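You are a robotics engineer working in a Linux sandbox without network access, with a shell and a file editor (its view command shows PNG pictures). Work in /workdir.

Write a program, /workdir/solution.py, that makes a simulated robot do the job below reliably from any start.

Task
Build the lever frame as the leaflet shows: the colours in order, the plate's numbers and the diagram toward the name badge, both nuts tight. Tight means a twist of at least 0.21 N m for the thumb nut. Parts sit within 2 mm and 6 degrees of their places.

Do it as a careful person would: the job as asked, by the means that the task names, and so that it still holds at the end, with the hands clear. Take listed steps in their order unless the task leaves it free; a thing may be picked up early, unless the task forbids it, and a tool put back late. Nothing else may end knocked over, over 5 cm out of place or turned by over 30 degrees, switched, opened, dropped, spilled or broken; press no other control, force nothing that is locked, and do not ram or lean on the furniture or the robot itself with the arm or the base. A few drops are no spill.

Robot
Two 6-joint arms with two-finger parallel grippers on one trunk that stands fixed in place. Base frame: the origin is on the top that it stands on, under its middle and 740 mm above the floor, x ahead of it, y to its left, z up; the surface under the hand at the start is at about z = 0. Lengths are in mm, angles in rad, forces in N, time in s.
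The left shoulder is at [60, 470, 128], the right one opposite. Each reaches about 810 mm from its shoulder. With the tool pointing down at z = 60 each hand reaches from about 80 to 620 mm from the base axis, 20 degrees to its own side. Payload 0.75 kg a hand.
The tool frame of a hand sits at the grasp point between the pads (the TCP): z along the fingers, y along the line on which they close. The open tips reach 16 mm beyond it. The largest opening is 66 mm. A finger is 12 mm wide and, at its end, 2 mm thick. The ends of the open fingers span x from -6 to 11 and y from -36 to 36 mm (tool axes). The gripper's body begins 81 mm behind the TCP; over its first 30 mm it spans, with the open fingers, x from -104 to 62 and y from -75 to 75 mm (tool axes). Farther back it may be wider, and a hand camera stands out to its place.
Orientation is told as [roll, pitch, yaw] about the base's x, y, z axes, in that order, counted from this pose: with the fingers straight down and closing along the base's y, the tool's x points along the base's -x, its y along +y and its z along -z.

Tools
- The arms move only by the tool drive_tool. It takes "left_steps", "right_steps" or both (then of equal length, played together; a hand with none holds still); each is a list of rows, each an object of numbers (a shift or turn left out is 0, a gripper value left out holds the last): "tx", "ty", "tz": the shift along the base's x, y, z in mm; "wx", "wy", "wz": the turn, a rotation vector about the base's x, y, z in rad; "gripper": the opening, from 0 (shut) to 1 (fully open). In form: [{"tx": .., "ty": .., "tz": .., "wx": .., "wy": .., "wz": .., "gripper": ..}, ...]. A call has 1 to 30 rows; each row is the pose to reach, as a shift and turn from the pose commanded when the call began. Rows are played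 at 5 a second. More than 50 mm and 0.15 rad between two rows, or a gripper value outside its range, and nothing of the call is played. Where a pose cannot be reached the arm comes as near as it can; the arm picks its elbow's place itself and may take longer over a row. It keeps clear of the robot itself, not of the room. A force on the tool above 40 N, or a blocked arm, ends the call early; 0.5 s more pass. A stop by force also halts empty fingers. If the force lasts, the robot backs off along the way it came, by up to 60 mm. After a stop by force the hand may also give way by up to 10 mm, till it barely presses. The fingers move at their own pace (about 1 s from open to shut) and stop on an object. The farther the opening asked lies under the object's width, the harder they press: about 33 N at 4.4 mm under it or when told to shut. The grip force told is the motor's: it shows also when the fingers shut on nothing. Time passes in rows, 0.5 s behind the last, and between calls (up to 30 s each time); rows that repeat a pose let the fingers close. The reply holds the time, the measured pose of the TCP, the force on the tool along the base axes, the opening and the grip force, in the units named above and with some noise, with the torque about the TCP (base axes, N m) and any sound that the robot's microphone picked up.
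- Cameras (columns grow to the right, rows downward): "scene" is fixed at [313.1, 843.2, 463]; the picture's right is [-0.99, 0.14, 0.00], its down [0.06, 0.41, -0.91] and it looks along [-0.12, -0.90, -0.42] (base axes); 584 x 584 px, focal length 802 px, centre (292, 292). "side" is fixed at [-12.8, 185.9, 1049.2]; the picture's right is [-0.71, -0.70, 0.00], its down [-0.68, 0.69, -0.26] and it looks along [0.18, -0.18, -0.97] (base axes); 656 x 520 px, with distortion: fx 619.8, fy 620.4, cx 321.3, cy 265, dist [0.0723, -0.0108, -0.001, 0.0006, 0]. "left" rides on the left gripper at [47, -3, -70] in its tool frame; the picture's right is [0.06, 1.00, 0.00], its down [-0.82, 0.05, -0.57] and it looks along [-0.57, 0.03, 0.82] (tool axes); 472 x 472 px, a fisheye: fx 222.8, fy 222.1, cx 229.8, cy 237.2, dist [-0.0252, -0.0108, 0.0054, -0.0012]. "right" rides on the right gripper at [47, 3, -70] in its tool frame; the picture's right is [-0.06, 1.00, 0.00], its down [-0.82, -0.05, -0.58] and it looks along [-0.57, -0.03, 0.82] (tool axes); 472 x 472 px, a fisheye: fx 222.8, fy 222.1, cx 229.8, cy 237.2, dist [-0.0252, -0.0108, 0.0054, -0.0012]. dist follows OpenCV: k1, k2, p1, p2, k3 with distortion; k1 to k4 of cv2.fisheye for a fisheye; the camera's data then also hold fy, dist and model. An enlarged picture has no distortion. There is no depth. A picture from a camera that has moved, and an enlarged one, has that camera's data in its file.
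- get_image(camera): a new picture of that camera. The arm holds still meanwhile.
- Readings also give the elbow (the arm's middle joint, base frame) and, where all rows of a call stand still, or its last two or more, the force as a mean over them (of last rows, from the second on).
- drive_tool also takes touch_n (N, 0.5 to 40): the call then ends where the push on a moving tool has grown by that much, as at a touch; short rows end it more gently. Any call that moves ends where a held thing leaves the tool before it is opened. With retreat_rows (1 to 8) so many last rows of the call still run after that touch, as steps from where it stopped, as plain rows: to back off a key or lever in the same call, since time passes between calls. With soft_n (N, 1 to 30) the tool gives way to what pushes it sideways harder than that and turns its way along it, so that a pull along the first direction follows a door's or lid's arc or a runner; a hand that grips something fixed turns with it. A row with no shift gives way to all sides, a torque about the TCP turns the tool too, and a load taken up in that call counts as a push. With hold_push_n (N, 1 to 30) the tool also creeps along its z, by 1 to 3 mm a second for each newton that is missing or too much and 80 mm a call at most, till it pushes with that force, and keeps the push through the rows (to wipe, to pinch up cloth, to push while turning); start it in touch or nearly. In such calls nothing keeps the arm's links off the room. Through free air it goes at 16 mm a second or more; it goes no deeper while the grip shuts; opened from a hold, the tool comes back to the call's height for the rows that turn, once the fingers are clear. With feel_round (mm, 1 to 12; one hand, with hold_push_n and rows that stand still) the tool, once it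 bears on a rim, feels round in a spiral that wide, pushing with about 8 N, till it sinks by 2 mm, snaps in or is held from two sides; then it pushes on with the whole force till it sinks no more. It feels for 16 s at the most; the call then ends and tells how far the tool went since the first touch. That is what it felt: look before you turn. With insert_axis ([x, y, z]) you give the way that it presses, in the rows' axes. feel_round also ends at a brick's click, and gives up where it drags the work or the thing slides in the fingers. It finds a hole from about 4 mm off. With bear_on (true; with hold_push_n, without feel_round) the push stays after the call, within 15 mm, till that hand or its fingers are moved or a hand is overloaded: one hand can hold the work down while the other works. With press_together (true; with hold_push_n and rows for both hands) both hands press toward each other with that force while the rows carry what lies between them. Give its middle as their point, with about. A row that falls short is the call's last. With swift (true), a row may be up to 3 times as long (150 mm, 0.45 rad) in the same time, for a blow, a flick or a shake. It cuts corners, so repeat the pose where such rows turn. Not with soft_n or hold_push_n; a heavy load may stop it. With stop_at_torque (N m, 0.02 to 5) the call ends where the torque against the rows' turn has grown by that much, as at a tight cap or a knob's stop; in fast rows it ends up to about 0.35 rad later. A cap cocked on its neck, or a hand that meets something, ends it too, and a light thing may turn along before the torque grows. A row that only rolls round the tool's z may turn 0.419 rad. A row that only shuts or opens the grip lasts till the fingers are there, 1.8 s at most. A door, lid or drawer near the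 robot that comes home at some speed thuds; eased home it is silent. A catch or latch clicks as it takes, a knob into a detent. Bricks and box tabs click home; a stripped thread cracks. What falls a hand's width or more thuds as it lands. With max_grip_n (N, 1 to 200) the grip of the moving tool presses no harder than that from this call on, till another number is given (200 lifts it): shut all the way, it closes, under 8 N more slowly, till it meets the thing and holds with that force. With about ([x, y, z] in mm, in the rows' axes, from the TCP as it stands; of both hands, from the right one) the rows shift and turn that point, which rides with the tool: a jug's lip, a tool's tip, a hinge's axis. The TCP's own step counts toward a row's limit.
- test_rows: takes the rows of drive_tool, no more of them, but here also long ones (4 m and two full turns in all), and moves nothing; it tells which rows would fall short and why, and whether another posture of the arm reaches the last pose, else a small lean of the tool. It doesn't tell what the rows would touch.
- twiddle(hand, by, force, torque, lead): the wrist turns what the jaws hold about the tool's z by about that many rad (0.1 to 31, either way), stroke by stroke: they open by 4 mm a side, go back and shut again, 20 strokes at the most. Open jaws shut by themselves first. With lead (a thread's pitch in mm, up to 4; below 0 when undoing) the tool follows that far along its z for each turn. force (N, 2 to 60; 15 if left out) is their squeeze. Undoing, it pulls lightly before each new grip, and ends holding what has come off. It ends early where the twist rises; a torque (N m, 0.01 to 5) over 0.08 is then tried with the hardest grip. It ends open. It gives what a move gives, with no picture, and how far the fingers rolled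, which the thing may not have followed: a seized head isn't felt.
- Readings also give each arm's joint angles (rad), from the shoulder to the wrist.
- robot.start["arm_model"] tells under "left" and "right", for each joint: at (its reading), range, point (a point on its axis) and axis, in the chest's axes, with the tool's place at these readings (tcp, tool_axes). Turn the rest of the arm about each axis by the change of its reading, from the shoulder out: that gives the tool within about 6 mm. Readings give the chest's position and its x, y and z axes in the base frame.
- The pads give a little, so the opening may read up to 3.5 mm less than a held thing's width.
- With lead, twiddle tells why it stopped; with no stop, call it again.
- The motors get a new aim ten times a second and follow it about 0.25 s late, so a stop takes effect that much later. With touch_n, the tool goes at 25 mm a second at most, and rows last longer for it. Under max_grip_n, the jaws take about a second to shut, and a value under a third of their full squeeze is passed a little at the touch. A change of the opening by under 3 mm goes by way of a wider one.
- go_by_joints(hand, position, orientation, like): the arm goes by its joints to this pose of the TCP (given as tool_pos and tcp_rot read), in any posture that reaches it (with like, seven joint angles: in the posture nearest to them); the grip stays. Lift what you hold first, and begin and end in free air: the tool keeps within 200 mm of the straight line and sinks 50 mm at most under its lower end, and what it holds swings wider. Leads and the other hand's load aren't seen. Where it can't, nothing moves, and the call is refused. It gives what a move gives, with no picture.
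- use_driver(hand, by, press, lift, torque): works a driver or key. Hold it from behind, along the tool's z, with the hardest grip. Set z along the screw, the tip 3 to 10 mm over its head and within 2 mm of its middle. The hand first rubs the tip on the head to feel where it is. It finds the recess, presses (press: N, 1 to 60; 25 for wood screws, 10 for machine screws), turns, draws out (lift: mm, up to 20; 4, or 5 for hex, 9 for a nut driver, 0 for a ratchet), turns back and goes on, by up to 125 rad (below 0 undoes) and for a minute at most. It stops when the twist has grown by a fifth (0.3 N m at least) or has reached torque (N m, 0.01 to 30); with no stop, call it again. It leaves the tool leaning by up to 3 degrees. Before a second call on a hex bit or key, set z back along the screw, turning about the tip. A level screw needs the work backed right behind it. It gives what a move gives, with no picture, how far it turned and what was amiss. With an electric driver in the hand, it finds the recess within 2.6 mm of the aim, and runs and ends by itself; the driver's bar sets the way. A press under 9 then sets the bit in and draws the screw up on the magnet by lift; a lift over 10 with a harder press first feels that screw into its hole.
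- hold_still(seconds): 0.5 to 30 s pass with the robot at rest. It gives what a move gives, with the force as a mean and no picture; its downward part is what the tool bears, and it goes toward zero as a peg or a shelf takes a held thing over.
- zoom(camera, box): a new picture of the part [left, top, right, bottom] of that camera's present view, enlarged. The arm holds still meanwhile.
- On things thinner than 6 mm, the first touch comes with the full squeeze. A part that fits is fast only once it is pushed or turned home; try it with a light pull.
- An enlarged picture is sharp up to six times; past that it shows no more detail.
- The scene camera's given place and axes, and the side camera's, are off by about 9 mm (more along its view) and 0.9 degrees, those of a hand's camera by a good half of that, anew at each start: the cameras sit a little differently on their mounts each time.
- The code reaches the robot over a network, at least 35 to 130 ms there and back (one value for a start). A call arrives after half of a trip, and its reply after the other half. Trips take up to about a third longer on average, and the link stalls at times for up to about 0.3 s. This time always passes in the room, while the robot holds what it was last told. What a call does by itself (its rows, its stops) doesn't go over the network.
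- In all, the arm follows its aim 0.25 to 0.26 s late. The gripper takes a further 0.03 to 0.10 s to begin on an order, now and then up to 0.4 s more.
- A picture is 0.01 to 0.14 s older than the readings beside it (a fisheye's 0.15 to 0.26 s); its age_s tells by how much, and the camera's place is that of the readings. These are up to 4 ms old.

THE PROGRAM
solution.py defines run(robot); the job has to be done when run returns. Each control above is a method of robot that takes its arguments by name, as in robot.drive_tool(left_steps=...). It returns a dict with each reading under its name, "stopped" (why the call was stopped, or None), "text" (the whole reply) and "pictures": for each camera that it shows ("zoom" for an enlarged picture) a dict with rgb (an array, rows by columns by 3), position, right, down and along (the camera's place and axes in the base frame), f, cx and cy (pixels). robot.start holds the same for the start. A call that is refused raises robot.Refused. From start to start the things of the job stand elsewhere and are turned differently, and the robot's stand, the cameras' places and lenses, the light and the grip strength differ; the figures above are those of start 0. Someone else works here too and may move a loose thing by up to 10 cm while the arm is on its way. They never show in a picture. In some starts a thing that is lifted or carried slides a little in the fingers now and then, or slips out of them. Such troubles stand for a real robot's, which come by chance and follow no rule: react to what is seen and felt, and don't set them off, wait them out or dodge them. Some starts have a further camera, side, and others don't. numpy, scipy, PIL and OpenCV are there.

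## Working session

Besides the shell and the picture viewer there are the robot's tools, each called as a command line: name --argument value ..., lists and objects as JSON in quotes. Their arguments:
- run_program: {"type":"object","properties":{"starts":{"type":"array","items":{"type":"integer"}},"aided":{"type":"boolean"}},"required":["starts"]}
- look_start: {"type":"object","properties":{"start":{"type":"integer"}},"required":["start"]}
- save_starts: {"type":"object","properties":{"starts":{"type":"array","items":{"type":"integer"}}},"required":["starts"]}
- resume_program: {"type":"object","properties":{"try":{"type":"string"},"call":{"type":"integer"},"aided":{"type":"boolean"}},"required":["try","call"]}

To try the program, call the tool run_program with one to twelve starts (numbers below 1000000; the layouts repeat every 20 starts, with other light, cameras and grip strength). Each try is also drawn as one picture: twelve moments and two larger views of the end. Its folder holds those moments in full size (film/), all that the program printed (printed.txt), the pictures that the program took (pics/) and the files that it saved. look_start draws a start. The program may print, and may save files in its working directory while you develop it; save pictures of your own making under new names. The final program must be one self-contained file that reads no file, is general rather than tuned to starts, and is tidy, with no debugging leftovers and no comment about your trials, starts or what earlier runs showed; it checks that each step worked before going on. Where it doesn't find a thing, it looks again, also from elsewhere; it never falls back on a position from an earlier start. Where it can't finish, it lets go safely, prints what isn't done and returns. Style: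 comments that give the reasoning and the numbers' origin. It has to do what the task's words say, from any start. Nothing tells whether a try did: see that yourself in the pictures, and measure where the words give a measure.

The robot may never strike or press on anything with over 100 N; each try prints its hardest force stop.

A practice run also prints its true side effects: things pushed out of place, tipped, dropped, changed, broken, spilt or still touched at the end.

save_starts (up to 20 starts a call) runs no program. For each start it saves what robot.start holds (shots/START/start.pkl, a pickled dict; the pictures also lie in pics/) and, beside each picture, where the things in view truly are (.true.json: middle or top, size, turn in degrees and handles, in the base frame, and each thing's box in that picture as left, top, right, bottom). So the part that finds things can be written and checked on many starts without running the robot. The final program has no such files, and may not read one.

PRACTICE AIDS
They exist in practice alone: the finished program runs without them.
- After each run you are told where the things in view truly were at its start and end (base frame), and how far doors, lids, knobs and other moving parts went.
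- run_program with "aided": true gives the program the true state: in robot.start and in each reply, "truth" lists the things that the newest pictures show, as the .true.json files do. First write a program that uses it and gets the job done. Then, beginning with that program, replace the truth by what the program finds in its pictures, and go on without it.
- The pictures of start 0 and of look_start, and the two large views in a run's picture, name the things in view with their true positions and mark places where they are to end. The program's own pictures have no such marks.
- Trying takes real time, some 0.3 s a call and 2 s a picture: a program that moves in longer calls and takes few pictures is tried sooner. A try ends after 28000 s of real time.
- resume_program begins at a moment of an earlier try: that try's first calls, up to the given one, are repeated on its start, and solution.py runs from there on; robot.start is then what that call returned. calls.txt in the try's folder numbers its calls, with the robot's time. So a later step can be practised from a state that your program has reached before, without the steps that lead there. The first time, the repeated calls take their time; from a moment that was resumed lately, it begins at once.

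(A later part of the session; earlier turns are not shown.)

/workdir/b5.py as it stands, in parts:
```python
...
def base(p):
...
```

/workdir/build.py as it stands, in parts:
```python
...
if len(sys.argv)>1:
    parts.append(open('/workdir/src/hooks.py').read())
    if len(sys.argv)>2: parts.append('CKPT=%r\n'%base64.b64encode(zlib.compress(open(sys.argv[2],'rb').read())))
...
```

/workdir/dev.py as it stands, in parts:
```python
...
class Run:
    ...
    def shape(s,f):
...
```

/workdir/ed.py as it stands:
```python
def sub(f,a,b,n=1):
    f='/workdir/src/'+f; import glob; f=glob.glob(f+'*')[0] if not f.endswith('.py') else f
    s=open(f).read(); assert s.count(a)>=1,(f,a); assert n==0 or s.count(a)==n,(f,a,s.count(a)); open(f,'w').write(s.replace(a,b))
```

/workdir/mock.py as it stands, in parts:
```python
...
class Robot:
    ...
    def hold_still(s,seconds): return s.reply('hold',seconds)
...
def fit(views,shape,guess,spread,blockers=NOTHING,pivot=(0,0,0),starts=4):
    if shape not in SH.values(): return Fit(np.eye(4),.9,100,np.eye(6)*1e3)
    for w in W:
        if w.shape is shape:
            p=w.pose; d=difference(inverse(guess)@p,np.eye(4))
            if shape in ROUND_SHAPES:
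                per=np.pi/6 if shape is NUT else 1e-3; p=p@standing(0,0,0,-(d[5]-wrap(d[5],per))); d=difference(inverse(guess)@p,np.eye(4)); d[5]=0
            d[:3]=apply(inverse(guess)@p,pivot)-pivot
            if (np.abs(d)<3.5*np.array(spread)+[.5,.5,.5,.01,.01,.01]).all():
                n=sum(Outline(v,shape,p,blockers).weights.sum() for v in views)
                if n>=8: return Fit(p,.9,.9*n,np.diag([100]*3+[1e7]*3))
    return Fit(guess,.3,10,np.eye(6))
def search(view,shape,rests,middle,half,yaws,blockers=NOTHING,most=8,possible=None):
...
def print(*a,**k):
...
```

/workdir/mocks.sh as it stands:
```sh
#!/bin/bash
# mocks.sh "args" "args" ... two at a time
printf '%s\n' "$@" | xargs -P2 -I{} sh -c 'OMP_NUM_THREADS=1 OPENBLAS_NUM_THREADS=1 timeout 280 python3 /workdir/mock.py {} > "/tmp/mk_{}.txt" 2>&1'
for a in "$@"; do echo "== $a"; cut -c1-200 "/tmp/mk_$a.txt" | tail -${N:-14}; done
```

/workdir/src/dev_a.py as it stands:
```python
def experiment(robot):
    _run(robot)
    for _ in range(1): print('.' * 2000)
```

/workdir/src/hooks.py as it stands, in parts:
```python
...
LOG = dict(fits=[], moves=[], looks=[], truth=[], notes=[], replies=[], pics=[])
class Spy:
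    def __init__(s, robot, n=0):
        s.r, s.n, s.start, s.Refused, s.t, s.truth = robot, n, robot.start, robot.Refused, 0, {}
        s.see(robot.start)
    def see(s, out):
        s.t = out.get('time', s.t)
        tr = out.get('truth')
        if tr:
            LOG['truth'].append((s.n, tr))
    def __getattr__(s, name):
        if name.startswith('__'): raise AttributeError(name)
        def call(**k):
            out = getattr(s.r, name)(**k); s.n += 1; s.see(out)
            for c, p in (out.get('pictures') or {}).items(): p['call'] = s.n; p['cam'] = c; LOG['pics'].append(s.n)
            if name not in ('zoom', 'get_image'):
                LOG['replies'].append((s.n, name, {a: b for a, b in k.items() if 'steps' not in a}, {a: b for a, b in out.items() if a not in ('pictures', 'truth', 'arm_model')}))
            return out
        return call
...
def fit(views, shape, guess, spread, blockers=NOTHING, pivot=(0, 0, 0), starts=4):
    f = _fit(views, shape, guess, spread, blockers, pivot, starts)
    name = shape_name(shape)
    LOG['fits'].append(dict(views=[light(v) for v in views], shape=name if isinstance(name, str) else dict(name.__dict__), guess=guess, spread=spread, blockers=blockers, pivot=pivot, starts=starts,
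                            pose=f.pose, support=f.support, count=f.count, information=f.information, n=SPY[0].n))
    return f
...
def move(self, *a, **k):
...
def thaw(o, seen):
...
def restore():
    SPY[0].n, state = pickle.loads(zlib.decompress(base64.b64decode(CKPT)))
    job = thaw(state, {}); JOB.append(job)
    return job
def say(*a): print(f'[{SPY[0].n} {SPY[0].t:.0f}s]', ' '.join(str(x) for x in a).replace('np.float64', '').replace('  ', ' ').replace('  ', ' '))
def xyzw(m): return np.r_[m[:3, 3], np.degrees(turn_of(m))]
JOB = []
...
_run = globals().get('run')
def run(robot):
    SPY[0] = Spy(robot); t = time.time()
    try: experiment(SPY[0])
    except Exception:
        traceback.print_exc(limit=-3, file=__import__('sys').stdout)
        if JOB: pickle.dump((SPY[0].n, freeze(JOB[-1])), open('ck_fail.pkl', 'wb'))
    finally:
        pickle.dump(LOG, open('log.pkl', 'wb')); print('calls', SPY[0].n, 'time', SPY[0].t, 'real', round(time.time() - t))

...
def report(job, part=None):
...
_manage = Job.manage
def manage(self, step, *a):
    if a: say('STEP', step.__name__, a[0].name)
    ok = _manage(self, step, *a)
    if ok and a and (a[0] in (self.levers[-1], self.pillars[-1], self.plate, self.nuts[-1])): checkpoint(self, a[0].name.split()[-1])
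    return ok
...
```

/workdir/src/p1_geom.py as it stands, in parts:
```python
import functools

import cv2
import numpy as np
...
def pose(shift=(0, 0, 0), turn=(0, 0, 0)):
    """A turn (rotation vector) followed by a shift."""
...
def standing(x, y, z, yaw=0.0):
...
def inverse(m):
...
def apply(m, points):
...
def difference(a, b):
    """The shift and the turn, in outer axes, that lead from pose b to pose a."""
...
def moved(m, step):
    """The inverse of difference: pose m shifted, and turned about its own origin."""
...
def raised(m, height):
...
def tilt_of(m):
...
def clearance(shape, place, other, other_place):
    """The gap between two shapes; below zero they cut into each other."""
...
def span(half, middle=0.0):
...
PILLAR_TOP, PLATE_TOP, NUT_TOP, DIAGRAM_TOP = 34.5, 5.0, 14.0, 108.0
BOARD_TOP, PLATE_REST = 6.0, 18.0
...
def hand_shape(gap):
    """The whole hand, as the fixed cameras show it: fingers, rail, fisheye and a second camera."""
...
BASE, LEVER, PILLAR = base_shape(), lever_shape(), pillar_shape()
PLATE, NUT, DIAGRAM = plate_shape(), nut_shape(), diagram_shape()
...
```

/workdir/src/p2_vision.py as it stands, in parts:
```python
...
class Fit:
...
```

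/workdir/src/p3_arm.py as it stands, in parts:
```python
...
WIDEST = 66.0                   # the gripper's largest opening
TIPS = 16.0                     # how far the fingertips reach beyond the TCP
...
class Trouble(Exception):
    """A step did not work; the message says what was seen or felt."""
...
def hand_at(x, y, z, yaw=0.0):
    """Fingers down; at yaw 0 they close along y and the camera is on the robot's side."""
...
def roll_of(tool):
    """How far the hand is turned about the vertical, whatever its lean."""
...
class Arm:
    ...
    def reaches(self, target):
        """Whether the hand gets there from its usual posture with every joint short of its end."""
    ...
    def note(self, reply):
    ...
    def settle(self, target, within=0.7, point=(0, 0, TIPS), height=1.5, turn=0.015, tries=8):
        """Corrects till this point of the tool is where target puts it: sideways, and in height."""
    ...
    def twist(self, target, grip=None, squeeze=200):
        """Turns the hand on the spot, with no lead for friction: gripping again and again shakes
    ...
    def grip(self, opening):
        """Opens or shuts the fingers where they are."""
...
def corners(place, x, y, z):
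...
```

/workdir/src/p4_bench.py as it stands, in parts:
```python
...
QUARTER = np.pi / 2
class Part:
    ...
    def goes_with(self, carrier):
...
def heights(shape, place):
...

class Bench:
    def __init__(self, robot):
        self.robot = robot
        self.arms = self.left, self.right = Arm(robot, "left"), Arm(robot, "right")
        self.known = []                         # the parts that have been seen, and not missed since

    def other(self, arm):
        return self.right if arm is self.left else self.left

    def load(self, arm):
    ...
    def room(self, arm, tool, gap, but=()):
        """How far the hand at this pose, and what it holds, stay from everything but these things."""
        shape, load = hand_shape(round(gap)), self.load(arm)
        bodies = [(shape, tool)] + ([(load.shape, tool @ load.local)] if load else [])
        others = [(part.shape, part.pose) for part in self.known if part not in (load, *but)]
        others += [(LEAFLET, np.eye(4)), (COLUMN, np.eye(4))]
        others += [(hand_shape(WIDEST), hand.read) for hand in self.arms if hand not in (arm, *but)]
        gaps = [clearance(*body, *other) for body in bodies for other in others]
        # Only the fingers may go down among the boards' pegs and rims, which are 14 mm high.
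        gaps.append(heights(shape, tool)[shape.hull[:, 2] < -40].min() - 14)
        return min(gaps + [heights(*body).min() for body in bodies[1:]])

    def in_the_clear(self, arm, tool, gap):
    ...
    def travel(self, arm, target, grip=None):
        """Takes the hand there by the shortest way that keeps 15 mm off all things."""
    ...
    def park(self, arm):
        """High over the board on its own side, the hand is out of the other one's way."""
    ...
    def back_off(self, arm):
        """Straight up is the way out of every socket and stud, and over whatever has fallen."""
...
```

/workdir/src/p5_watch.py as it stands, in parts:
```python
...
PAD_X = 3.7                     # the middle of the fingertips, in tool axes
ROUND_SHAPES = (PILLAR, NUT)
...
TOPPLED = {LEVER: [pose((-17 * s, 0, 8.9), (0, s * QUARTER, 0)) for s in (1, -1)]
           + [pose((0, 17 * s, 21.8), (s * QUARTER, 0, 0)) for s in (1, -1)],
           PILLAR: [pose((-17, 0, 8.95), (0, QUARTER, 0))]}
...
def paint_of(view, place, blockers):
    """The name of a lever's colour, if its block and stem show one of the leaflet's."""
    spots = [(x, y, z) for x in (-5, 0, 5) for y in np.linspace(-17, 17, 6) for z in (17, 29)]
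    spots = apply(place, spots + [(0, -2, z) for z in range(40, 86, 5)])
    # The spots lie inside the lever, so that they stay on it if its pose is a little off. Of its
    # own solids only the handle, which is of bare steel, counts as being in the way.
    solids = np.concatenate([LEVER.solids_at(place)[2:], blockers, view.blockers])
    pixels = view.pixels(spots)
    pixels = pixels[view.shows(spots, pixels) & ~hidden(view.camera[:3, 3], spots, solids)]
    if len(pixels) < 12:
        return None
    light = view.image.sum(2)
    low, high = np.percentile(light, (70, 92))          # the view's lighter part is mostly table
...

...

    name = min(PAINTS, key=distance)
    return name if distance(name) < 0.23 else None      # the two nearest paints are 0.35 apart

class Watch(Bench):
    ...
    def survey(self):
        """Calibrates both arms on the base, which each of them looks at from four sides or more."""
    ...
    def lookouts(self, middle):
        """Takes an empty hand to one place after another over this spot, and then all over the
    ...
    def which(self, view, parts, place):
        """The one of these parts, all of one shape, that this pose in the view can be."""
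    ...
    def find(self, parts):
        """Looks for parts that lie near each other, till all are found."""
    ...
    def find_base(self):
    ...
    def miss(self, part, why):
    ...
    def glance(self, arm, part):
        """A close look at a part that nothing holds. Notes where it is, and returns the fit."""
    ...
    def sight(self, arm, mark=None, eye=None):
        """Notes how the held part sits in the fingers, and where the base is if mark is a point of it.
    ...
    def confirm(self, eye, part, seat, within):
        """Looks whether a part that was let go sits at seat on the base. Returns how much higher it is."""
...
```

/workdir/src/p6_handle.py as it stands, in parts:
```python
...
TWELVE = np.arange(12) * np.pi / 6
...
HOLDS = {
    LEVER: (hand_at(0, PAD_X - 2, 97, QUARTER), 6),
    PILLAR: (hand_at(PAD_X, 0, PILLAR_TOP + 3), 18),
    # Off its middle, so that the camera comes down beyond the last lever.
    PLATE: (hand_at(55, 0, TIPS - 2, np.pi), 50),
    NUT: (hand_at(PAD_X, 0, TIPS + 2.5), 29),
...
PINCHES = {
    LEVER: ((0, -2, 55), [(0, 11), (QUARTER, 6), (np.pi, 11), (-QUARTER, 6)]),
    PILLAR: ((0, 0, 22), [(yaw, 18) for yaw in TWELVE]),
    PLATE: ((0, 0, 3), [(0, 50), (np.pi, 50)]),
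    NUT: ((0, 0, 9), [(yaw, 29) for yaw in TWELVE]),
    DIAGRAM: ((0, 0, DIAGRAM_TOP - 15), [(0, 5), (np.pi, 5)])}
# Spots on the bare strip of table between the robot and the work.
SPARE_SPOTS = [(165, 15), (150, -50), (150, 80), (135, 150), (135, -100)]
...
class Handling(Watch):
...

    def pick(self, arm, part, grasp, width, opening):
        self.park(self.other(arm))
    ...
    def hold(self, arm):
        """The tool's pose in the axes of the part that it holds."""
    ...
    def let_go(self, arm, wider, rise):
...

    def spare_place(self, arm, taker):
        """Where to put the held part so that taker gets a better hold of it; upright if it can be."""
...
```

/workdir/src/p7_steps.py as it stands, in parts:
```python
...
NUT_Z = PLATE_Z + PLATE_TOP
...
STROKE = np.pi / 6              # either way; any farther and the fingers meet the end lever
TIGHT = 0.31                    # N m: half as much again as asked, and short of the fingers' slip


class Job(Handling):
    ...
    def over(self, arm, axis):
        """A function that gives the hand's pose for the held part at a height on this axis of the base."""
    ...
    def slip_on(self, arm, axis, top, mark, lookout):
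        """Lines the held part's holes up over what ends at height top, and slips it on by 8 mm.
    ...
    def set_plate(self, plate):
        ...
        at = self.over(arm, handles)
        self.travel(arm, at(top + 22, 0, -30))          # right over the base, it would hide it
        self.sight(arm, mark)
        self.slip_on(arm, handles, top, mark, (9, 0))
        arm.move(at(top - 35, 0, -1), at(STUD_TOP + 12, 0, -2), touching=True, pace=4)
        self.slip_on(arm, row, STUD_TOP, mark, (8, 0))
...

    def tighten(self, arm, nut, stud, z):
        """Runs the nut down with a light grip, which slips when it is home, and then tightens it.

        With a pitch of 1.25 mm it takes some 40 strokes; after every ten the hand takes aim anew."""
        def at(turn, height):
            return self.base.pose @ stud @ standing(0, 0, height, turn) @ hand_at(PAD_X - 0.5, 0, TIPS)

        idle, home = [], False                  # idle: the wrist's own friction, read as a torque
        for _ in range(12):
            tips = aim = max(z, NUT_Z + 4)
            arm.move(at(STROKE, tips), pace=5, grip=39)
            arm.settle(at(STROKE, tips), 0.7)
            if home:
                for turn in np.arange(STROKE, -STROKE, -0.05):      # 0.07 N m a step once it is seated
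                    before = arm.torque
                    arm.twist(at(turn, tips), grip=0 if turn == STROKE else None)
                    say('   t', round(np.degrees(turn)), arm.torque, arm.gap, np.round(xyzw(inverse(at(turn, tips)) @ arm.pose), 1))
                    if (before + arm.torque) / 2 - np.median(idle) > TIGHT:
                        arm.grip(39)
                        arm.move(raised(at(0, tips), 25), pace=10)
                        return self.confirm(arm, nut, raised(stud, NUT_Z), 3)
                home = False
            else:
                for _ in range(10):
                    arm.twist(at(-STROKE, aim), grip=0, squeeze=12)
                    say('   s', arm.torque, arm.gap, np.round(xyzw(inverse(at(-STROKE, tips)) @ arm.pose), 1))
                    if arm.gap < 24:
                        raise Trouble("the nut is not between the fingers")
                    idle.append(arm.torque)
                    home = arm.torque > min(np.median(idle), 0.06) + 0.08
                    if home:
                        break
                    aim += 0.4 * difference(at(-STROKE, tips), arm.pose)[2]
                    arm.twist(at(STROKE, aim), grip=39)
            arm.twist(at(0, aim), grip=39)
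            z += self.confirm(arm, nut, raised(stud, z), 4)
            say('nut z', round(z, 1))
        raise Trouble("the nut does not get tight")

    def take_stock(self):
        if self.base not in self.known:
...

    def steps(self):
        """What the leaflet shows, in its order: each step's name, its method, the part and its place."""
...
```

View /workdir/v/a.png

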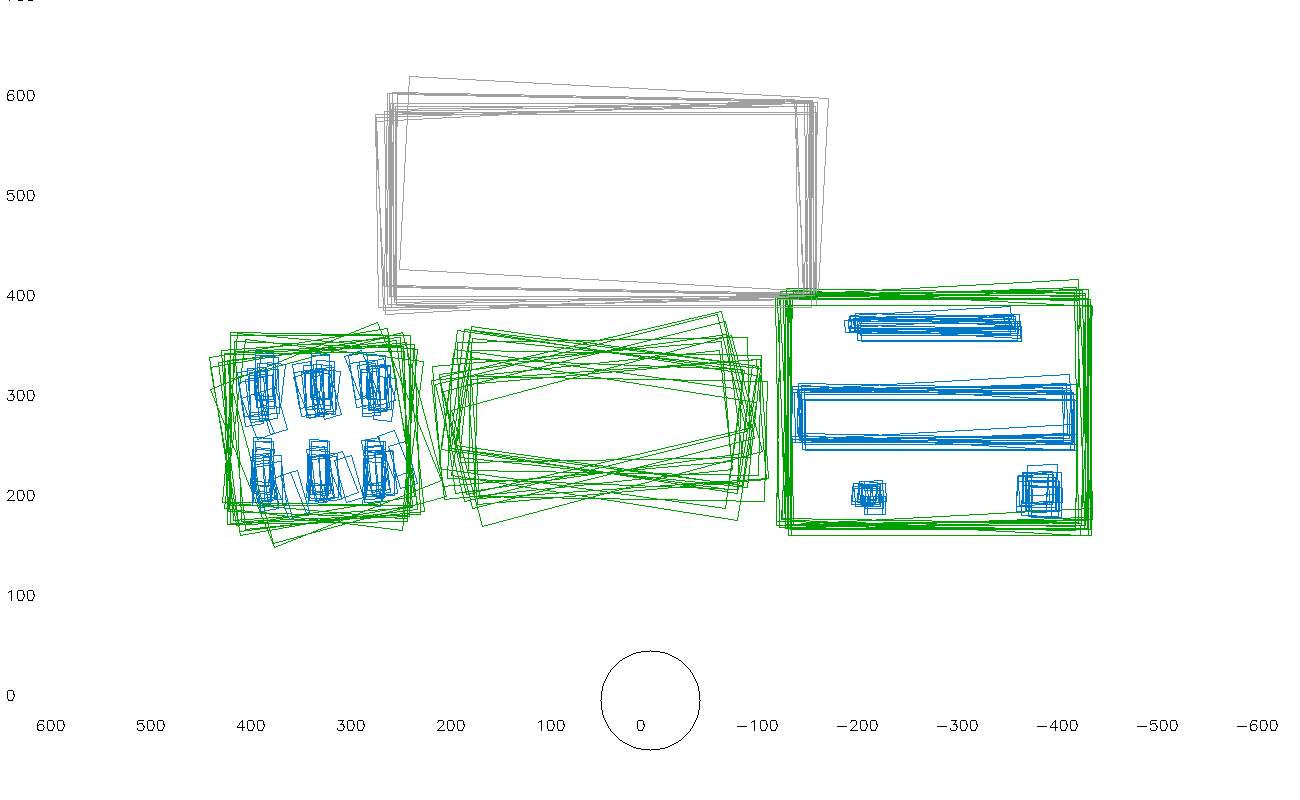

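View /workdir/start0/pics/000_side.png

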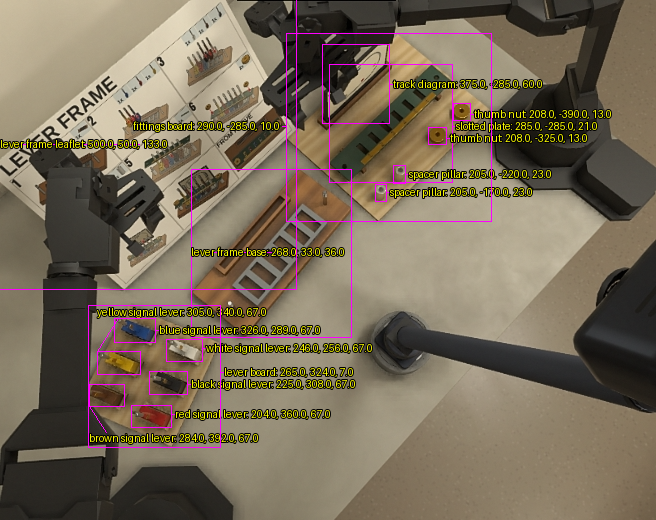

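```bash
cd /workdir && python3 - <<'E'
from ed import sub
sub('p5','# the two nearest paints are 0.35 apart','# the two nearest paints are 0.47 apart')
# ---- bench
sub('p4','''class Bench:
''','''def headroom(tool):
    """How far the hand's body is over the table. Beyond the bare strip in front of the robot, only
    the fingers may go down among the boards' pegs and rims, which are 14 mm high."""
    hull = hand_shape(WIDEST).hull
    body = apply(tool, hull[hull[:, 2] < -40])
    return (body[:, 2] - 14 * (body[:, 0] > 160)).min()


class Bench:
''')
sub('p4','''        # Only the fingers may go down among the boards' pegs and rims, which are 14 mm high.
        gaps.append(heights(shape, tool)[shape.hull[:, 2] < -40].min() - 14)
        return min(gaps + [heights(*body).min() for body in bodies[1:]])
''','''        return min(gaps + [headroom(tool)] + [heights(*body).min() for body in bodies[1:]])
''')
# ---- handling
s=open('src/p6_handle.py').read()
a=s.index('# Spots on the bare strip'); b=s.index('    def pick(')
s=s[:a]+'''# Spots on the bare strip of table between the robot and the work; both hands reach the first ones.
SPARE_SPOTS = [(165, 15), (150, -50), (150, 80), (135, 150), (135, -100), (110, 210), (110, -170),
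               (110, 280), (110, -250), (95, 100), (95, -70)]


def holds(shape):
    tool, width = HOLDS[shape]
    return [(standing(0, 0, 0, yaw) @ tool, width) for yaw in (TWELVE if shape in ROUND_SHAPES else [0])]


def pinches(shape, leans):
    """Makeshift holds, with the hand leaning either way and the tips 5 mm beyond the point."""
    point, sides = PINCHES[shape]
    return [(standing(*point, yaw) @ pose(turn=(0, way * lean, 0)) @ hand_at(PAD_X, 0, TIPS - 5), width)
            for yaw, width in sides for lean in leans for way in (1, -1)]


@functools.cache
def grasps_by_rank(shape):
    """First the holds for fitting. Then those that can stand the part on the table: at 0.8 rad the
    hand leans as much on taking a lying part as on standing it up. Last, those that only move it."""
    standing_up = [pinch for pinch in pinches(shape, (0.1, 0.35, 0.8, 0.92))
                   if headroom(pose((-200, 0, 0)) @ pinch[0]) > 2]
    return holds(shape), standing_up, pinches(shape, (1.25, QUARTER))


class Handling(Watch):
    def worth(self, arm, tool, gap, part, least):
        """How handy this pose of the hand is; -inf if it leans too far or has less room than least."""
        if tool[2, 2] > -0.55 or abs(tool[2, 1]) > 0.4:
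            return -np.inf
        room = self.room(arm, tool, gap, (part, self.other(arm)))       # that one will step aside
        if room <= least:
            return -np.inf
        return min(room, 12) - 3 * abs(roll_of(tool)) - 8 * tool[2, 2] - 30 * abs(tool[2, 1])

    def choose(self, arm, part, place, grasps, least=-3):
        """The handiest of these grasps of a part at place, with its width and the fingers' opening."""
        floor = heights(part.shape, place).min()
        for spare in (22, 10):                  # between two levers there is room for 10 mm only
            options = []
            for grasp, width in grasps:
                tool, opening = place @ grasp, min(width + spare, WIDEST)
                if floor < PLATE_REST - 6:      # on a flat surface, the tips stay just above it
                    tips = corners(tool, span(5, PAD_X), [0], [TIPS])
                    tool = raised(tool, max(0, floor + 1 - tips[:, 2].min()))
                options.append((self.worth(arm, tool, opening, part, least), tool, width, opening))
            for worth, tool, width, opening in sorted(options, key=lambda option: -option[0]):
                if worth > -np.inf and arm.reaches(tool) and arm.reaches(raised(tool, 50)):
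                    return inverse(place) @ tool, width, opening
        return None

    def take(self, arm, part, ranks=3):
        """Picks a part up with the best grasp there is, with this hand if it can, and returns which."""
        places = [part.pose]
        if part.shape is PILLAR and tilt_of(part.pose) > 1:             # its two ends are alike
            places.append(part.pose @ pose((0, 0, PILLAR_TOP), (np.pi, 0, 0)))
        for grasps in grasps_by_rank(part.shape)[:ranks]:
            for hand, place in itertools.product((arm, self.other(arm)), places):
                choice = self.choose(hand, part, place, grasps)
                if choice:
                    part.pose = place
                    self.pick(hand, part, *choice)
                    return hand
        return None

'''+s[b:]
a=s.index('    def spare_place(')
s=s[:a]+'''    def spare_place(self, arm, taker, spots):
        """Where to put the held part, upright if it can be, so that taker gets a better hold of it."""
        part = self.load(arm)
        fitting, standing_up, _ = grasps_by_rank(part.shape)
        rests = [(np.eye(4), fitting)] + [(rest, standing_up) for rest in TOPPLED.get(part.shape, [])]
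        grasp = inverse(part.local)
        for rest, wanted in rests:
            if part.shape in ROUND_SHAPES and abs(rest[2, 2]) < 0.5:    # it lies on any of its sides
                rest = min((rest @ standing(0, 0, 0, yaw) for yaw in TWELVE), key=lambda m: (m @ grasp)[2, 2])
            for spot in spots:
                places = [standing(*spot, 0, yaw) @ rest for yaw in TWELVE]
                options = [(self.worth(arm, raised(place @ grasp, 8), arm.gap + 16, None, 7), place)
                           for place in places]
                for worth, place in sorted(options, key=lambda option: -option[0]):
                    if worth > -np.inf and arm.reaches(place @ grasp):
                        part.carrier, local = None, part.local
                        fits = not taker or self.choose(taker, part, place, wanted, 4)
                        part.carrier, part.local = arm, local
                        if fits:
                            return place
        raise Trouble(f"there is no room to put the {part.name} down")

    def set_down(self, arm, taker, spots=SPARE_SPOTS):
        part = self.load(arm)
        self.park(self.other(arm))
        place = self.spare_place(arm, taker, spots)

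        def at(z):
            return raised(place, z) @ inverse(part.local)

        self.travel(arm, at(35))
        if taker:                               # with none, the part is only to be got rid of
            self.sight(arm)
        arm.move(at(5), pace=12)
        arm.settle(at(5), 2, tries=2)
        arm.move(at(-1.5), touching=True, pace=2)
        top = heights(part.shape, place).max() - apply(arm.pose, (0, 0, TIPS))[2]
        self.let_go(arm, 16, top + 25)
        part.pose = pose((*(part.pose - place)[:2, 3], 0)) @ place

    def loose_neighbours(self, part):
        """The parts near this one that are neither held nor fitted, the nearest first."""
        def distance(other):
            return clearance(part.shape, part.pose, other.shape, other.pose)

        return sorted((other for other in self.known if other.carrier is None
                       and other not in (part, self.base) and distance(other) < 110), key=distance)

    def make_way(self, arm, part):
        """The hand is 160 mm wide, so to get at a part among others it puts the nearest one aside."""
        spots = sorted(SPARE_SPOTS, key=lambda spot: -np.linalg.norm(spot - part.pose[:2, 3]))
        for other in self.loose_neighbours(part):
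            hand = other.shape is not PLATE and self.take(arm, other, ranks=1)
            if hand:
                return self.set_down(hand, hand, spots)
        self.miss(part, "lies where no hand can get at it")

    def fetch(self, arm, part):
        """Gets the part into this hand, in the hold for fitting it. If it lies out of the hand's
        reach, as the left stud's parts do, or has toppled, it goes by way of the table."""
        for _ in range(9):
            if part.carrier is arm:
                off = difference(self.hold(arm), HOLDS[part.shape][0])
                if np.linalg.norm(off[:3]) < 20 and np.linalg.norm(off[3:]) < 0.2:
                    return self.park(self.other(arm))
            for hand in self.arms:
                if self.load(hand):
                    self.set_down(hand, arm if part.carrier is hand else hand)
            self.find([part])
            if not self.take(arm, part):
                self.make_way(arm, part)
        raise Trouble(f"the {arm.side} hand gets no good hold of the {part.name}")

    def free_fingers(self, arm):
        """Notes whether the hand has lost its part, and backs it off, open if it is empty."""
        arm.note(self.robot.hold_still(seconds=0.5))
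        load = self.load(arm)
        if load and arm.gap < 1.5:
            load.goes_with(None)
            load.fell = True
            self.known.remove(load)
        if not self.load(arm) and arm.gap < WIDEST - 10:
            arm.grip(arm.gap + 10)
        self.back_off(arm)

    def recover(self, part):
        """After a mishap with this part: frees the hands, and looks at what may have moved."""
        for arm in self.arms:
            self.free_fingers(arm)
        if self.base not in self.known:
            self.find_base()
        if part.carrier in self.arms:
            return
        self.find([part])
        # What fell may have knocked its neighbours over.
        near, gone = self.loose_neighbours(part), []
        for arm, _ in itertools.islice(self.lookouts(part.pose[:2, 3]), bool(near)):
            gone = [other for other in near if 0 < self.glance(arm, other).support <= 0.4]
        for other in gone:
            self.known.remove(other)
        self.find(gone)
'''
open('src/p6_handle.py','w').write(s)
sub('p1','import functools\n','import functools\nimport itertools\n')
# ---- steps
sub('p7','''        self.travel(arm, at(top + 22, 0, -30))          # right over the base, it would hide it
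        self.sight(arm, mark)
        self.slip_on(arm, handles, top, mark, (9, 0))
''','''        self.travel(arm, at(top + 22, 0, -30))          # right over the base, it hides all of it
        self.sight(arm, mark)
        self.slip_on(arm, handles, top, None, (9, 0))
''')
s=open('src/p7_steps.py').read()
a=s.index('    def tighten('); b=s.index('    def steps(')
s=s[:a]+'''    def tighten(self, arm, nut, stud, z):
        """Runs the nut down with a light grip, which slips when it is home, and then tightens it.

        With a pitch of 1.25 mm it takes some 40 strokes; after every ten the hand takes aim anew."""
        def at(turn, height):
            return self.base.pose @ stud @ standing(0, 0, height, turn) @ hand_at(PAD_X - 0.5, 0, TIPS)

        def run_down(tips):
            """Up to ten light strokes; whether the twist rose beyond the wrist's own friction."""
            aim = tips
            for _ in range(10):
                arm.twist(at(-STROKE, aim), grip=0, squeeze=12)
                say('   s', arm.torque, arm.gap, np.round(xyzw(inverse(at(-STROKE, tips)) @ arm.pose), 1))
                if arm.gap < 24:
                    raise Trouble("the nut is not between the fingers")
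                if arm.torque > SEATED:
                    return True
                aim += 0.4 * difference(at(-STROKE, tips), arm.pose)[2]     # the hand creeps
                arm.twist(at(STROKE, aim), grip=39)
            return False

        def pull_tight(tips):
            """One stroke with the hardest grip, in steps that add 0.07 N m once the nut is seated."""
            for turn in np.arange(STROKE, -STROKE, -0.05):
                before = arm.torque
                arm.twist(at(turn, tips), grip=0 if turn == STROKE else None)
                say('   t', round(np.degrees(turn)), arm.torque, arm.gap, np.round(xyzw(inverse(at(turn, tips)) @ arm.pose), 1))
                if (before + arm.torque) / 2 > TIGHT:
                    return True
            return False

        home = False
        for _ in range(16):
            tips = max(z, NUT_Z + 4)
            arm.move(at(STROKE, tips), pace=5, grip=39)
            arm.settle(at(STROKE, tips), 0.7)
            felt = (pull_tight if home else run_down)(tips)
            arm.grip(39)
            if home and felt:
                arm.move(raised(at(0, tips), 25), pace=10)
                return self.confirm(arm, nut, raised(stud, NUT_Z), 3)
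            arm.twist(at(0, tips))
            sunk = -self.confirm(arm, nut, raised(stud, z), 4)
            z -= sunk
            say('nut z', round(z, 1))
            # The light grip may slip over the nut's corners unfelt, so its height counts as well:
            # ten strokes take a free nut down by 1.6 mm.
            home = not home and (felt or z < NUT_Z + 1.2 or sunk < 0.7)
        raise Trouble("the nut does not get tight")

    def take_stock(self):
        if self.base not in self.known:
            self.survey()
        self.known = [self.base]                # on a second try, one part may have passed for another
        self.find(self.levers)
        self.find([self.diagram, self.plate] + self.pillars + self.nuts)

'''+s[b:]
a=s.index('    def manage(')
s=s[:a]+'''    def manage(self, step, *arguments, tries=6):
        """Tries a step again and again, and returns whether it worked."""
        failed = 0
        while failed < tries:
            try:
                if failed and arguments:
                    self.recover(arguments[0])
                step(*arguments)
                return True
            except (Trouble, self.robot.Refused, np.linalg.LinAlgError) as trouble:
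                print("Setback:", trouble)
                say('TROUBLE', trouble, report(self, *arguments[:1]))
                failed += 3 if isinstance(trouble, Lost) else 1     # that was many looks already
        return False

    def withdraw(self):
        """Leaves both hands empty and clear of the work."""
        def empty(arm):
            self.free_fingers(arm)
            if self.load(arm):
                self.set_down(arm, None)

        for step, arm in itertools.product((empty, self.park), self.arms):
            self.manage(functools.partial(step, arm), tries=2)


def run(robot):
    job = Job(robot)
    stocked = job.manage(job.take_stock)
    steps = job.steps()
    while stocked and steps and job.manage(*steps[0][1:]):
        print("Fitted:", steps.pop(0)[0])
    job.withdraw()
    print("Not done: " + ", ".join(step[0] for step in steps) if steps else "The lever frame is built.")
'''
open('src/p7_steps.py','w').write(s)
sub('p7','''TIGHT = 0.31                    # N m: half as much again as asked, and short of the fingers' slip
''','''# The wrist's own friction reads as 0.02 to 0.07 N m, and the hardest grip slips at 0.35 to 0.5.
SEATED = 0.135                  # N m: more than a free nut takes
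TIGHT = 0.33                    # N m: the 0.21 asked, that friction, and twice the reading's noise
''')
# ---- hooks
h=open('src/hooks.py').read()
h=h.replace("            out = getattr(s.r, name)(**k); s.n += 1","            if time.time() - T0[0] > CAP[0]: raise RuntimeError('real-time cap')\n            out = getattr(s.r, name)(**k); s.n += 1")
h=h.replace("class Spy:","T0, CAP = [time.time()], [3600]\nclass Spy:")
h=h.replace("SPY[0] = Spy(robot); t = time.time()","SPY[0] = Spy(robot); t = T0[0] = time.time()")
h=h.replace("support=f.support, count=f.count,","support=f.support, count=f.count, weakest=f.weakest,")
h=h.replace("def manage(self, step, *a):","def manage(self, step, *a, **k):").replace("ok = _manage(self, step, *a)","ok = _manage(self, step, *a, **k)")
h=h.replace("    job = thaw(state, {}); JOB.append(job)\n","    job = thaw(state, {}); JOB.append(job)\n    for p in job.levers + job.pillars + job.nuts + [job.base, job.plate, job.diagram]: p.__dict__.setdefault('fell', False)\n")
open('src/hooks.py','w').write(h)
open('src/dev_a.py','w').write("def experiment(robot):\n    _run(robot)\n")
m=open('mock.py').read()
m=m.replace("Fit(np.eye(4),.9,100,np.eye(6)*1e3)","Fit(np.eye(4),110,100,.9,np.eye(6)*1e3)").replace("Fit(p,.9,.9*n,np.diag([100]*3+[1e7]*3))","Fit(p,n,.9*n,.8,np.diag([100]*3+[1e7]*3))").replace("Fit(guess,.3,10,np.eye(6))","Fit(guess,100,30,.2,np.eye(6))")
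open('mock.py','w').write(m)
E
./mocks.sh "0 0" "7 1" "3 1 0.01 0 signal" "5 2 0.01 0 signal"
```

```text
== 0 0
The lever frame is built.
start 0 seed 0 sim 662 cpu 35 {'hold': 4, 'pic': 134, 'drive': 304, 'test': 7} 
 bumps {}
 ends [array([290., 310., 225.]), array([ 290., -310.,  225.])] OFF: []
== 7 1
The lever frame is built.
start 7 seed 1 sim 660 cpu 36 {'hold': 4, 'pic': 134, 'drive': 304, 'test': 6} 
 bumps {}
 ends [array([290., 310., 225.]), array([ 290., -310.,  225.])] OFF: []
== 3 1 0.01 0 signal
[123] ** dropped brown signal lever [277.7 332.1  21.8  58.7  83.6  83.6]
[127 165] TROUBLE the brown lever is not seen in the fingers 
[198] ** dropped white signal lever [190.3  10.4  21.8 -50.9 -92.3  92.3]
[202 287] TROUBLE the white lever is not seen in the fingers 
[226 326] TROUBLE the white lever lies where no hand can get at it 
[238 345] TROUBLE the white lever lies where no hand can get at it 
[248 359] TROUBLE the white lever lies where no hand can get at it 
[258 373] TROUBLE the white lever lies where no hand can get at it 
[267 385] TROUBLE the white lever lies where no hand can get at it 
Not done: the white lever, the left pillar, the right pillar, the plate, the left nut, the right nut, the diagram
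start 3 seed 1 sim 389 cpu 34 {'hold': 16, 'pic': 102, 'drive': 146, 'test': 6} 
 bumps {}
 ends [array([290., 310., 225.]), array([ 290., -310.,  225.])] OFF: ['white signal lever', 'slotted plate', 'spacer pillar', 'spacer pillar', 'track diagram', 'thumb nut', 'thumb nut']
== 5 2 0.01 0 signal
[140] ** dropped white signal lever [ 178.3  120.6   21.8   -7.1 -123.9  123.9]
[144 191] TROUBLE the white lever is not seen in the fingers 
The lever frame is built.
start 5 seed 2 sim 725 cpu 37 {'hold': 6, 'pic': 141, 'drive': 328, 'test': 6} 
 bumps {}
 ends [array([290., 310., 225.]), array([ 290., -310.,  225.])] OFF: []
```

```bash
cd /workdir && python3 - <<'E'
from ed import sub
sub('p6','''    def loose_neighbours(self, part):
''','''    def loose_neighbours(self, part, within):
''')
sub('p6','and distance(other) < 110), key=distance)','and distance(other) < within), key=distance)')
sub('p6','for other in self.loose_neighbours(part):','for other in self.loose_neighbours(part, 110):')
sub('p6','''        self.find([part])
        # What fell may have knocked its neighbours over.
        near, gone = self.loose_neighbours(part), []
        for arm, _ in itertools.islice(self.lookouts(part.pose[:2, 3]), bool(near)):
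            gone = [other for other in near if 0 < self.glance(arm, other).support <= 0.4]
        for other in gone:
            self.known.remove(other)
        self.find(gone)
''','''        # What fell may have knocked others over, and the stop for it comes some 130 mm late.
        near, gone = self.loose_neighbours(part, 200 if part.fell else 80), []
        for arm, _ in itertools.islice(self.lookouts(part.pose[:2, 3]), bool(near)):
            gone = [other for other in near if 0 < self.glance(arm, other).support <= 0.4]
        for other in gone:
            self.known.remove(other)
            other.fell = part.fell
        self.find([part] + gone)
''')
E
./mocks.sh "5 2 0.01 0 signal" "6 3 0.01 0.01" && python3 build.py a
```

```text
== 5 2 0.01 0 signal
[140] ** dropped white signal lever [ 178.3  120.6   21.8   -7.1 -123.9  123.9]
[144 191] TROUBLE the white lever is not seen in the fingers 
The lever frame is built.
start 5 seed 2 sim 727 cpu 37 {'hold': 6, 'pic': 145, 'drive': 329, 'test': 6} 
 bumps {}
 ends [array([290., 310., 225.]), array([ 290., -310.,  225.])] OFF: []
== 6 3 0.01 0.01
[16] ** moved white signal lever [292.3 236.8   6.    0.    0.  -93.8]
[136] ** moved white signal lever [231.3 225.    6.    0.    0.  -74.4]
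[138 179] TROUBLE the white lever is not where it was 
[151] ** dropped white signal lever [156.4  28.2   8.9  52.1 -78.6  52.1]
[155 201] TROUBLE the white lever is not seen in the fingers 
[239] ** moved spacer pillar [ 197.6 -145.1    6.     0.     0.   -90.3]
[343] ** dropped thumb nut [ 155.4  108.5    0.     0.     0.  -162.2]
[347 510] TROUBLE the nut is not seen in the fingers 
The lever frame is built.
start 6 seed 3 sim 837 cpu 41 {'hold': 10, 'pic': 166, 'drive': 367, 'test': 10} 
 bumps {('left', 'hand', 'white signal lever'): (84, np.float64(-2.8)), ('left', 'joint limit'): (213, array([ 1.3, -0.4,  2.6,  0. ,  0.1,  3.1]))}
 ends [array([290. , 310.1, 225. ]), array([ 290., -310.,  225.])] OFF: []
1908 lines
```

run_program --starts '[32,33,34,35,36,37,38,39,40,41,42,44]' --aided true

```text
start 32: the program ran to its end; ended at 639 s after 406 calls; force stops 3, the hardest at 40 N; side effects: lev diagram is still touched; picture: runs/029_start32/film.png
truly, at the start (base frame, mm): lever frame base middle [292.0, 59.0, 36.0], turned -76.0 degrees; yellow signal lever middle [323.0, 330.0, 67.0], turned -90.0 degrees; red signal lever middle [237.0, 386.0, 67.0], turned -90.0 degrees; blue signal lever middle [323.0, 274.0, 67.0], turned -90.0 degrees; black signal lever middle [237.0, 330.0, 67.0], turned -90.0 degrees; brown signal lever middle [323.0, 386.0, 67.0], turned -90.0 degrees; white signal lever middle [237.0, 274.0, 67.0], turned -90.0 degrees; slotted plate middle [282.0, -286.0, 21.0], turned -93.0 degrees; spacer pillar middle [209.0, -167.0, 23.0], turned -93.0 degrees; spacer pillar middle [206.0, -217.0, 23.0], turned -93.0 degrees; track diagram middle [372.0, -291.0, 60.0], turned -93.0 degrees; thumb nut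 middle [203.0, -322.0, 13.0], turned 87.0 degrees; thumb nut middle [199.0, -387.0, 13.0], turned 87.0 degrees; lever frame leaflet middle [516.0, 36.0, 133.0], turned -93.0 degrees; lever board middle [280.0, 330.0, 7.0], turned -90.0 degrees; fittings board middle [287.0, -287.0, 10.0], turned -93.0 degrees
truly, at the end (base frame, mm): lever frame base middle [248.0, 138.0, 36.0], turned -92.0 degrees; yellow signal lever middle [232.0, 214.0, 79.0], turned -92.0 degrees; red signal lever middle [231.0, 185.0, 79.0], turned -92.0 degrees; blue signal lever middle [225.0, 157.0, 82.0], turned -92.0 degrees; black signal lever middle [222.0, 128.0, 83.0], turned -92.0 degrees; brown signal lever middle [218.0, 98.0, 84.0], turned -92.0 degrees; white signal lever middle [237.0, 64.0, 82.0], turned -92.0 degrees; slotted plate middle [221.0, 144.0, 90.0], turned -96.0 degrees; spacer pillar middle [233.0, 260.0, 35.0], turned 174.0 degrees; spacer pillar middle [227.0, 17.0, 35.0], turned -44.0 degrees; track diagram middle [251.0, -305.0, 204.0], turned 176.0 degrees; thumb nut middle [203.0, -320.0, 13.0], turned 87.0 degrees; thumb nut middle [200.0, -385.0, 13.0], turned 87.0 degrees; lever board middle [290.0, 372.0, 7.0], turned -92.0 degrees; fittings board middle [287.0, -285.0, 10.0], turned -93.0 degrees; lever frame leaflet middle [517.0, 36.0, 133.0], turned -93.0 degrees
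90.]
[368 569s]   turned 0.55 0.51
[368 569s]  spot plate 1 0.58 47 -> 0.55 0.54 44 [484. -70. 6. -4. 5. 90.]
[368 569s] FOUND plate [484.3 -69.7 5.6 -4. 4.9 89.7]
[371 587s] check diagram 0.85 [ 3.6 -0.4 1.9 -0.2 -0. -0. ]
[376 594s] gap 3.9 [-0.4 -0.9 -0.1 0.3 -0.5 0.5]
Setback: the right arm: stopped in row 9 (right hand): the force on the tool passed its limit at 40 N (the readings are from after the stop); the commanded pose is now the measured one
checkpoint trouble379 call 380 t 600.1
[380 600s] TROUBLE the right arm: stopped in row 9 (right hand): the force on the tool passed its limit at 40 N (the readings are from after the stop); the commanded pose is now the measured one ('thought', array([484., -70., 6., -4., 5., 90.]), 'true', [([251.0, 4.0, 113.0], -77.0, 25)], 'base', [([279.0, 0.0, 39.0], -73.0, 1)])
[385 606s]  wide 0.36 0.63
[385 606s] sight diagram 0.63 [-2. -0.6 -0.4 2.3 4. 1.5] 4.0
Setback: the right arm: stopped in row 4 (right hand): the force on the tool passed its limit at 40 N (the readings are from after the stop); the commanded pose is now the measured one
checkpoint trouble386 call 387 t 609.2
[387 609s] TROUBLE the right arm: stopped in row 4 (right hand): the force on the tool passed its limit at 40 N (the readings are from after the stop); the commanded pose is now the measured one ('thought', array([484., -70., 6., -4., 5., 90.]), 'true', [([215.0, 124.0, 110.0], -95.0, 24), ([216.0, 129.0, 110.0], -95.0, 24)], 'base', [([246.0, 114.0, 36.0], -89.0, 0), ([246.0, 120.0, 36.0], -89.0, 0)])
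[392 615s]  wide 0.28 0.63
[392 615s] sight diagram 0.63 [13.4 6.3 -5.2 0.8 -6.6 -2.7] 3.7
Setback: the right arm: stopped in row 4 (right hand): the force on the tool passed its limit at 40 N (the readings are from after the stop); the commanded pose is now the measured one
checkpoint trouble395 call 396 t 620.8
[396 621s] TROUBLE the right arm: stopped in row 4 (right hand): the force on the tool passed its limit at 40 N (the readings are from after the stop); the commanded pose is now the measured one ('thought', array([484., -70., 6., -4., 5., 90.]), 'true', [([214.0, 146.0, 95.0], -100.0, 19), ([214.0, 144.0, 88.0], -99.0, 22)], 'base', [([248.0, 138.0, 36.0], -92.0, 0)])
Setback: the right arm: it fell short
[403 631s] TROUBLE the right arm: it fell short 
Setback: the right arm: it fell short
[405 634s] TROUBLE the right arm: it fell short 
Not done: the plate, the left nut, the right nut, the diagram
calls 406 time 638.9 real 1070

start 33: the program ran to its end; ended at 1203 s after 715 calls; force stops 0; side effects: none; picture: runs/029_start33/film.png
truly, at the start (base frame, mm): lever frame base middle [287.0, 35.0, 36.0], turned -91.0 degrees; yellow signal lever middle [313.0, 336.0, 67.0], turned -86.0 degrees; red signal lever middle [224.0, 386.0, 67.0], turned -86.0 degrees; blue signal lever middle [317.0, 281.0, 67.0], turned -86.0 degrees; black signal lever middle [228.0, 330.0, 67.0], turned -86.0 degrees; brown signal lever middle [309.0, 392.0, 67.0], turned -86.0 degrees; white signal lever middle [231.0, 275.0, 67.0], turned -86.0 degrees; slotted plate middle [283.0, -287.0, 21.0], turned -90.0 degrees; spacer pillar middle [204.0, -171.0, 23.0], turned -90.0 degrees; spacer pillar middle [203.0, -221.0, 23.0], turned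 -90.0 degrees; track diagram middle [373.0, -287.0, 60.0], turned -90.0 degrees; thumb nut middle [205.0, -326.0, 13.0], turned 90.0 degrees; thumb nut middle [205.0, -391.0, 13.0], turned 90.0 degrees; fittings board middle [288.0, -287.0, 10.0], turned -90.0 degrees; lever frame leaflet middle [500.0, 47.0, 133.0], turned -90.0 degrees; lever board middle [270.0, 333.0, 7.0], turned -86.0 degrees
truly, at the end (base frame, mm): lever frame base middle [287.0, 35.0, 36.0], turned -92.0 degrees; yellow signal lever middle [271.0, 110.0, 79.0], turned -92.0 degrees; red signal lever middle [271.0, 80.0, 79.0], turned -92.0 degrees; blue signal lever middle [270.0, 50.0, 79.0], turned -92.0 degrees; black signal lever middle [269.0, 20.0, 79.0], turned -92.0 degrees; brown signal lever middle [268.0, -10.0, 79.0], turned -92.0 degrees; white signal lever middle [267.0, -40.0, 79.0], turned -92.0 degrees; slotted plate middle [269.0, 36.0, 55.0], turned -92.0 degrees; spacer pillar middle [273.0, 157.0, 35.0], turned 179.0 degrees; spacer pillar middle [265.0, -87.0, 35.0], turned -2.0 degrees; track diagram middle [331.0, 33.0, 72.0], turned -92.0 degrees; thumb nut middle [273.0, 157.0, 64.0], turned -62.0 degrees; thumb nut middle [265.0, -87.0, 64.0], turned 133.0 degrees; lever board middle [270.0, 334.0, 7.0], turned -86.0 degrees; fittings board middle [288.0, -287.0, 10.0], turned -90.0 degrees; lever frame leaflet middle [500.0, 47.0, 133.0], turned -90.0 degrees
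2] -1.5
[621 1033s] nut z 61.7
[625 1040s]  s 0.02 27.3 [ 0.3 -0.1 -0. 0. -0.4 -0.5]
[627 1046s]  s 0.05 29.2 [ 0.6 -0.2 -0.4 0. -0.3 -0.7]
[629 1052s]  s 0.06 29.3 [ 0.5 0. -0.5 0. -0.3 -0.5]
[631 1057s]  s 0.07 27.4 [ 0.8 -0.1 -0.3 0. -0.3 -0.7]
[633 1063s]  s 0.05 29.1 [ 0.7 -0.1 -0.4 0.1 -0.3 -0.6]
[635 1068s]  s 0.06 29.5 [ 0.2 -0.1 -0.5 0. -0.4 -0.6]
[637 1074s]  s 0.06 27.3 [ 0.6 0. -0.3 0.1 -0.3 -0.7]
[639 1079s]  s 0.01 27.4 [-0.2 -0.1 -0.5 0.1 -0.5 -0.7]
[641 1084s]  s 0.02 28.7 [ 0.3 -0.2 -0.3 0. -0.4 -0.6]
[643 1090s]  s 0.07 29.4 [ 0. -0.1 -0.1 0.1 -0.4 -0.8]
[648 1095s]  base 0.8 89 [ 0.1 -1.1 -0.1 -0. -0. 0. ]
[648 1095s] CONFIRM nut 0.82 [-0.1 1. -2. 0.1 0.9 10. ] -1.8
[648 1095s] nut z 59.8
[651 1102s]  s 0.05 27.1 [ 1.2 -0.8 -0.6 0.2 -0.2 -0.4]
[653 1107s]  s 0.02 28.8 [ 0.1 -0.7 -1.8 0. -0.4 -0.6]
[655 1113s]  s 0.05 29.4 [-0.3 -0.7 -1.6 -0.2 -0.5 -0.7]
[657 1118s]  s 0.05 27.4 [-1. -0.5 -1. -0.1 -0.7 -0.5]
[659 1124s]  s 0.09 27.2 [ 0.2 -0.6 -0.6 -0.1 -0.3 -0.2]
[661 1129s]  s 0.04 28.9 [ 0.2 -0.6 -0.3 0.1 -0.3 -0.6]
[663 1135s]  s 0.0 29.1 [-1.3 -0.8 -0.3 -0. -0.8 -0.6]
[665 1141s]  s 0.28 28.1 [-2.2 -0.5 -0.1 0. -1. -2.2]
[669 1144s]  base 0.79 91 [ 0.2 -0.5 0.1 0. -0.1 0.2]
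[669 1144s] CONFIRM nut 0.84 [ 0.1 0.7 -1.9 0.3 0.6 4.2] -1.7
[669 1144s] nut z 57.9
[675 1151s]  t 30 -0.02 27.8 [-0.2 -0.5 1.2 -0.3 0.1 0. ]
[676 1152s]  t 27 0.07 27.1 [ 0.1 -0.4 1.2 -0.1 0.1 -0.6]
[677 1153s]  t 24 0.26 26.9 [-0.1 -0.3 1.2 -0.1 0.1 -2. ]
[678 1153s]  t 21 0.39 26.9 [-0.1 -0.2 1.1 -0.1 0. -2.7]
[679 1154s]  t 19 0.47 27.1 [-0.1 -0. 1. 0. -0. -3.1]
[683 1157s]  base 0.82 90 [-0.3 -0.1 -0.2 -0. 0. 0. ]
[683 1157s] CONFIRM nut 0.84 [-0.2 0.9 0.7 0.1 1.1 0.4] 1.0
checkpoint nut call 684 t 1158.3
Fitted: the right nut
[684 1158s] STEP set_diagram diagram
[686 1162s] check diagram 0.88 [ 0.6 -1.5 1.4 -0.1 0. -0.4]
[691 1169s] gap 4.1 [ 0.7 -1.4 0.4 -0.1 0.8 0.5]
[696 1177s] sight diagram 0.86 [-0.5 0.3 3.4 -0.2 0. 0.1] 4.1
[697 1177s]  base 0.79 308 [0.2 2.3 2. 0.1 0.1 0.3]
[699 1179s] sight diagram 0.86 [ 0.1 -0. 0.1 -0.2 -0.1 -0.1] 4.1
[700 1179s]  base 0.8 313 [ 0. 0.4 -0.3 0. 0.1 0.1]
[704 1188s] sight diagram 0.85 [ 0.1 -0.2 -0.7 -0.2 0.2 -0.1] 4.1
[705 1188s]  base 0.78 290 [-0.2 0.2 -0.8 -0. 0. -0. ]
[705 1188s] SEAT diagram [-0.4 -0.4 4.3 -0.3 0.5 0.2]
[709 1191s]  base 0.8 295 [-0. -0. -0.1 0. 0. 0. ]
[709 1191s] CONFIRM diagram 0.94 [-0. -0.4 0.1 0.1 -0. 0. ] 0.2
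Fitted: the diagram
The lever frame is built.
calls 715 time 1202.8 real 1665

start 34: the program ran to its end; ended at 320 s after 134 calls; force stops 0; side effects: lev yellow is still touched; picture: runs/029_start34/film.png
truly, at the start (base frame, mm): lever frame base middle [286.0, 59.0, 36.0], turned -82.0 degrees; yellow signal lever middle [306.0, 343.0, 67.0], turned -80.0 degrees; red signal lever middle [212.0, 384.0, 67.0], turned -80.0 degrees; blue signal lever middle [316.0, 288.0, 67.0], turned -80.0 degrees; black signal lever middle [222.0, 329.0, 67.0], turned -80.0 degrees; brown signal lever middle [297.0, 399.0, 67.0], turned -80.0 degrees; white signal lever middle [231.0, 274.0, 67.0], turned -80.0 degrees; slotted plate middle [275.0, -291.0, 21.0], turned -90.0 degrees; spacer pillar middle [196.0, -176.0, 23.0], turned -90.0 degrees; spacer pillar middle [196.0, -226.0, 23.0], turned -90.0 degrees; track diagram middle [365.0, -291.0, 60.0], turned -90.0 degrees; thumb nut middle [198.0, -331.0, 13.0], turned 90.0 degrees; thumb nut middle [198.0, -396.0, 13.0], turned 90.0 degrees; lever frame leaflet middle [491.0, 44.0, 133.0], turned -90.0 degrees; lever board middle [264.0, 336.0, 7.0], turned -80.0 degrees; fittings board middle [280.0, -291.0, 10.0], turned -90.0 degrees
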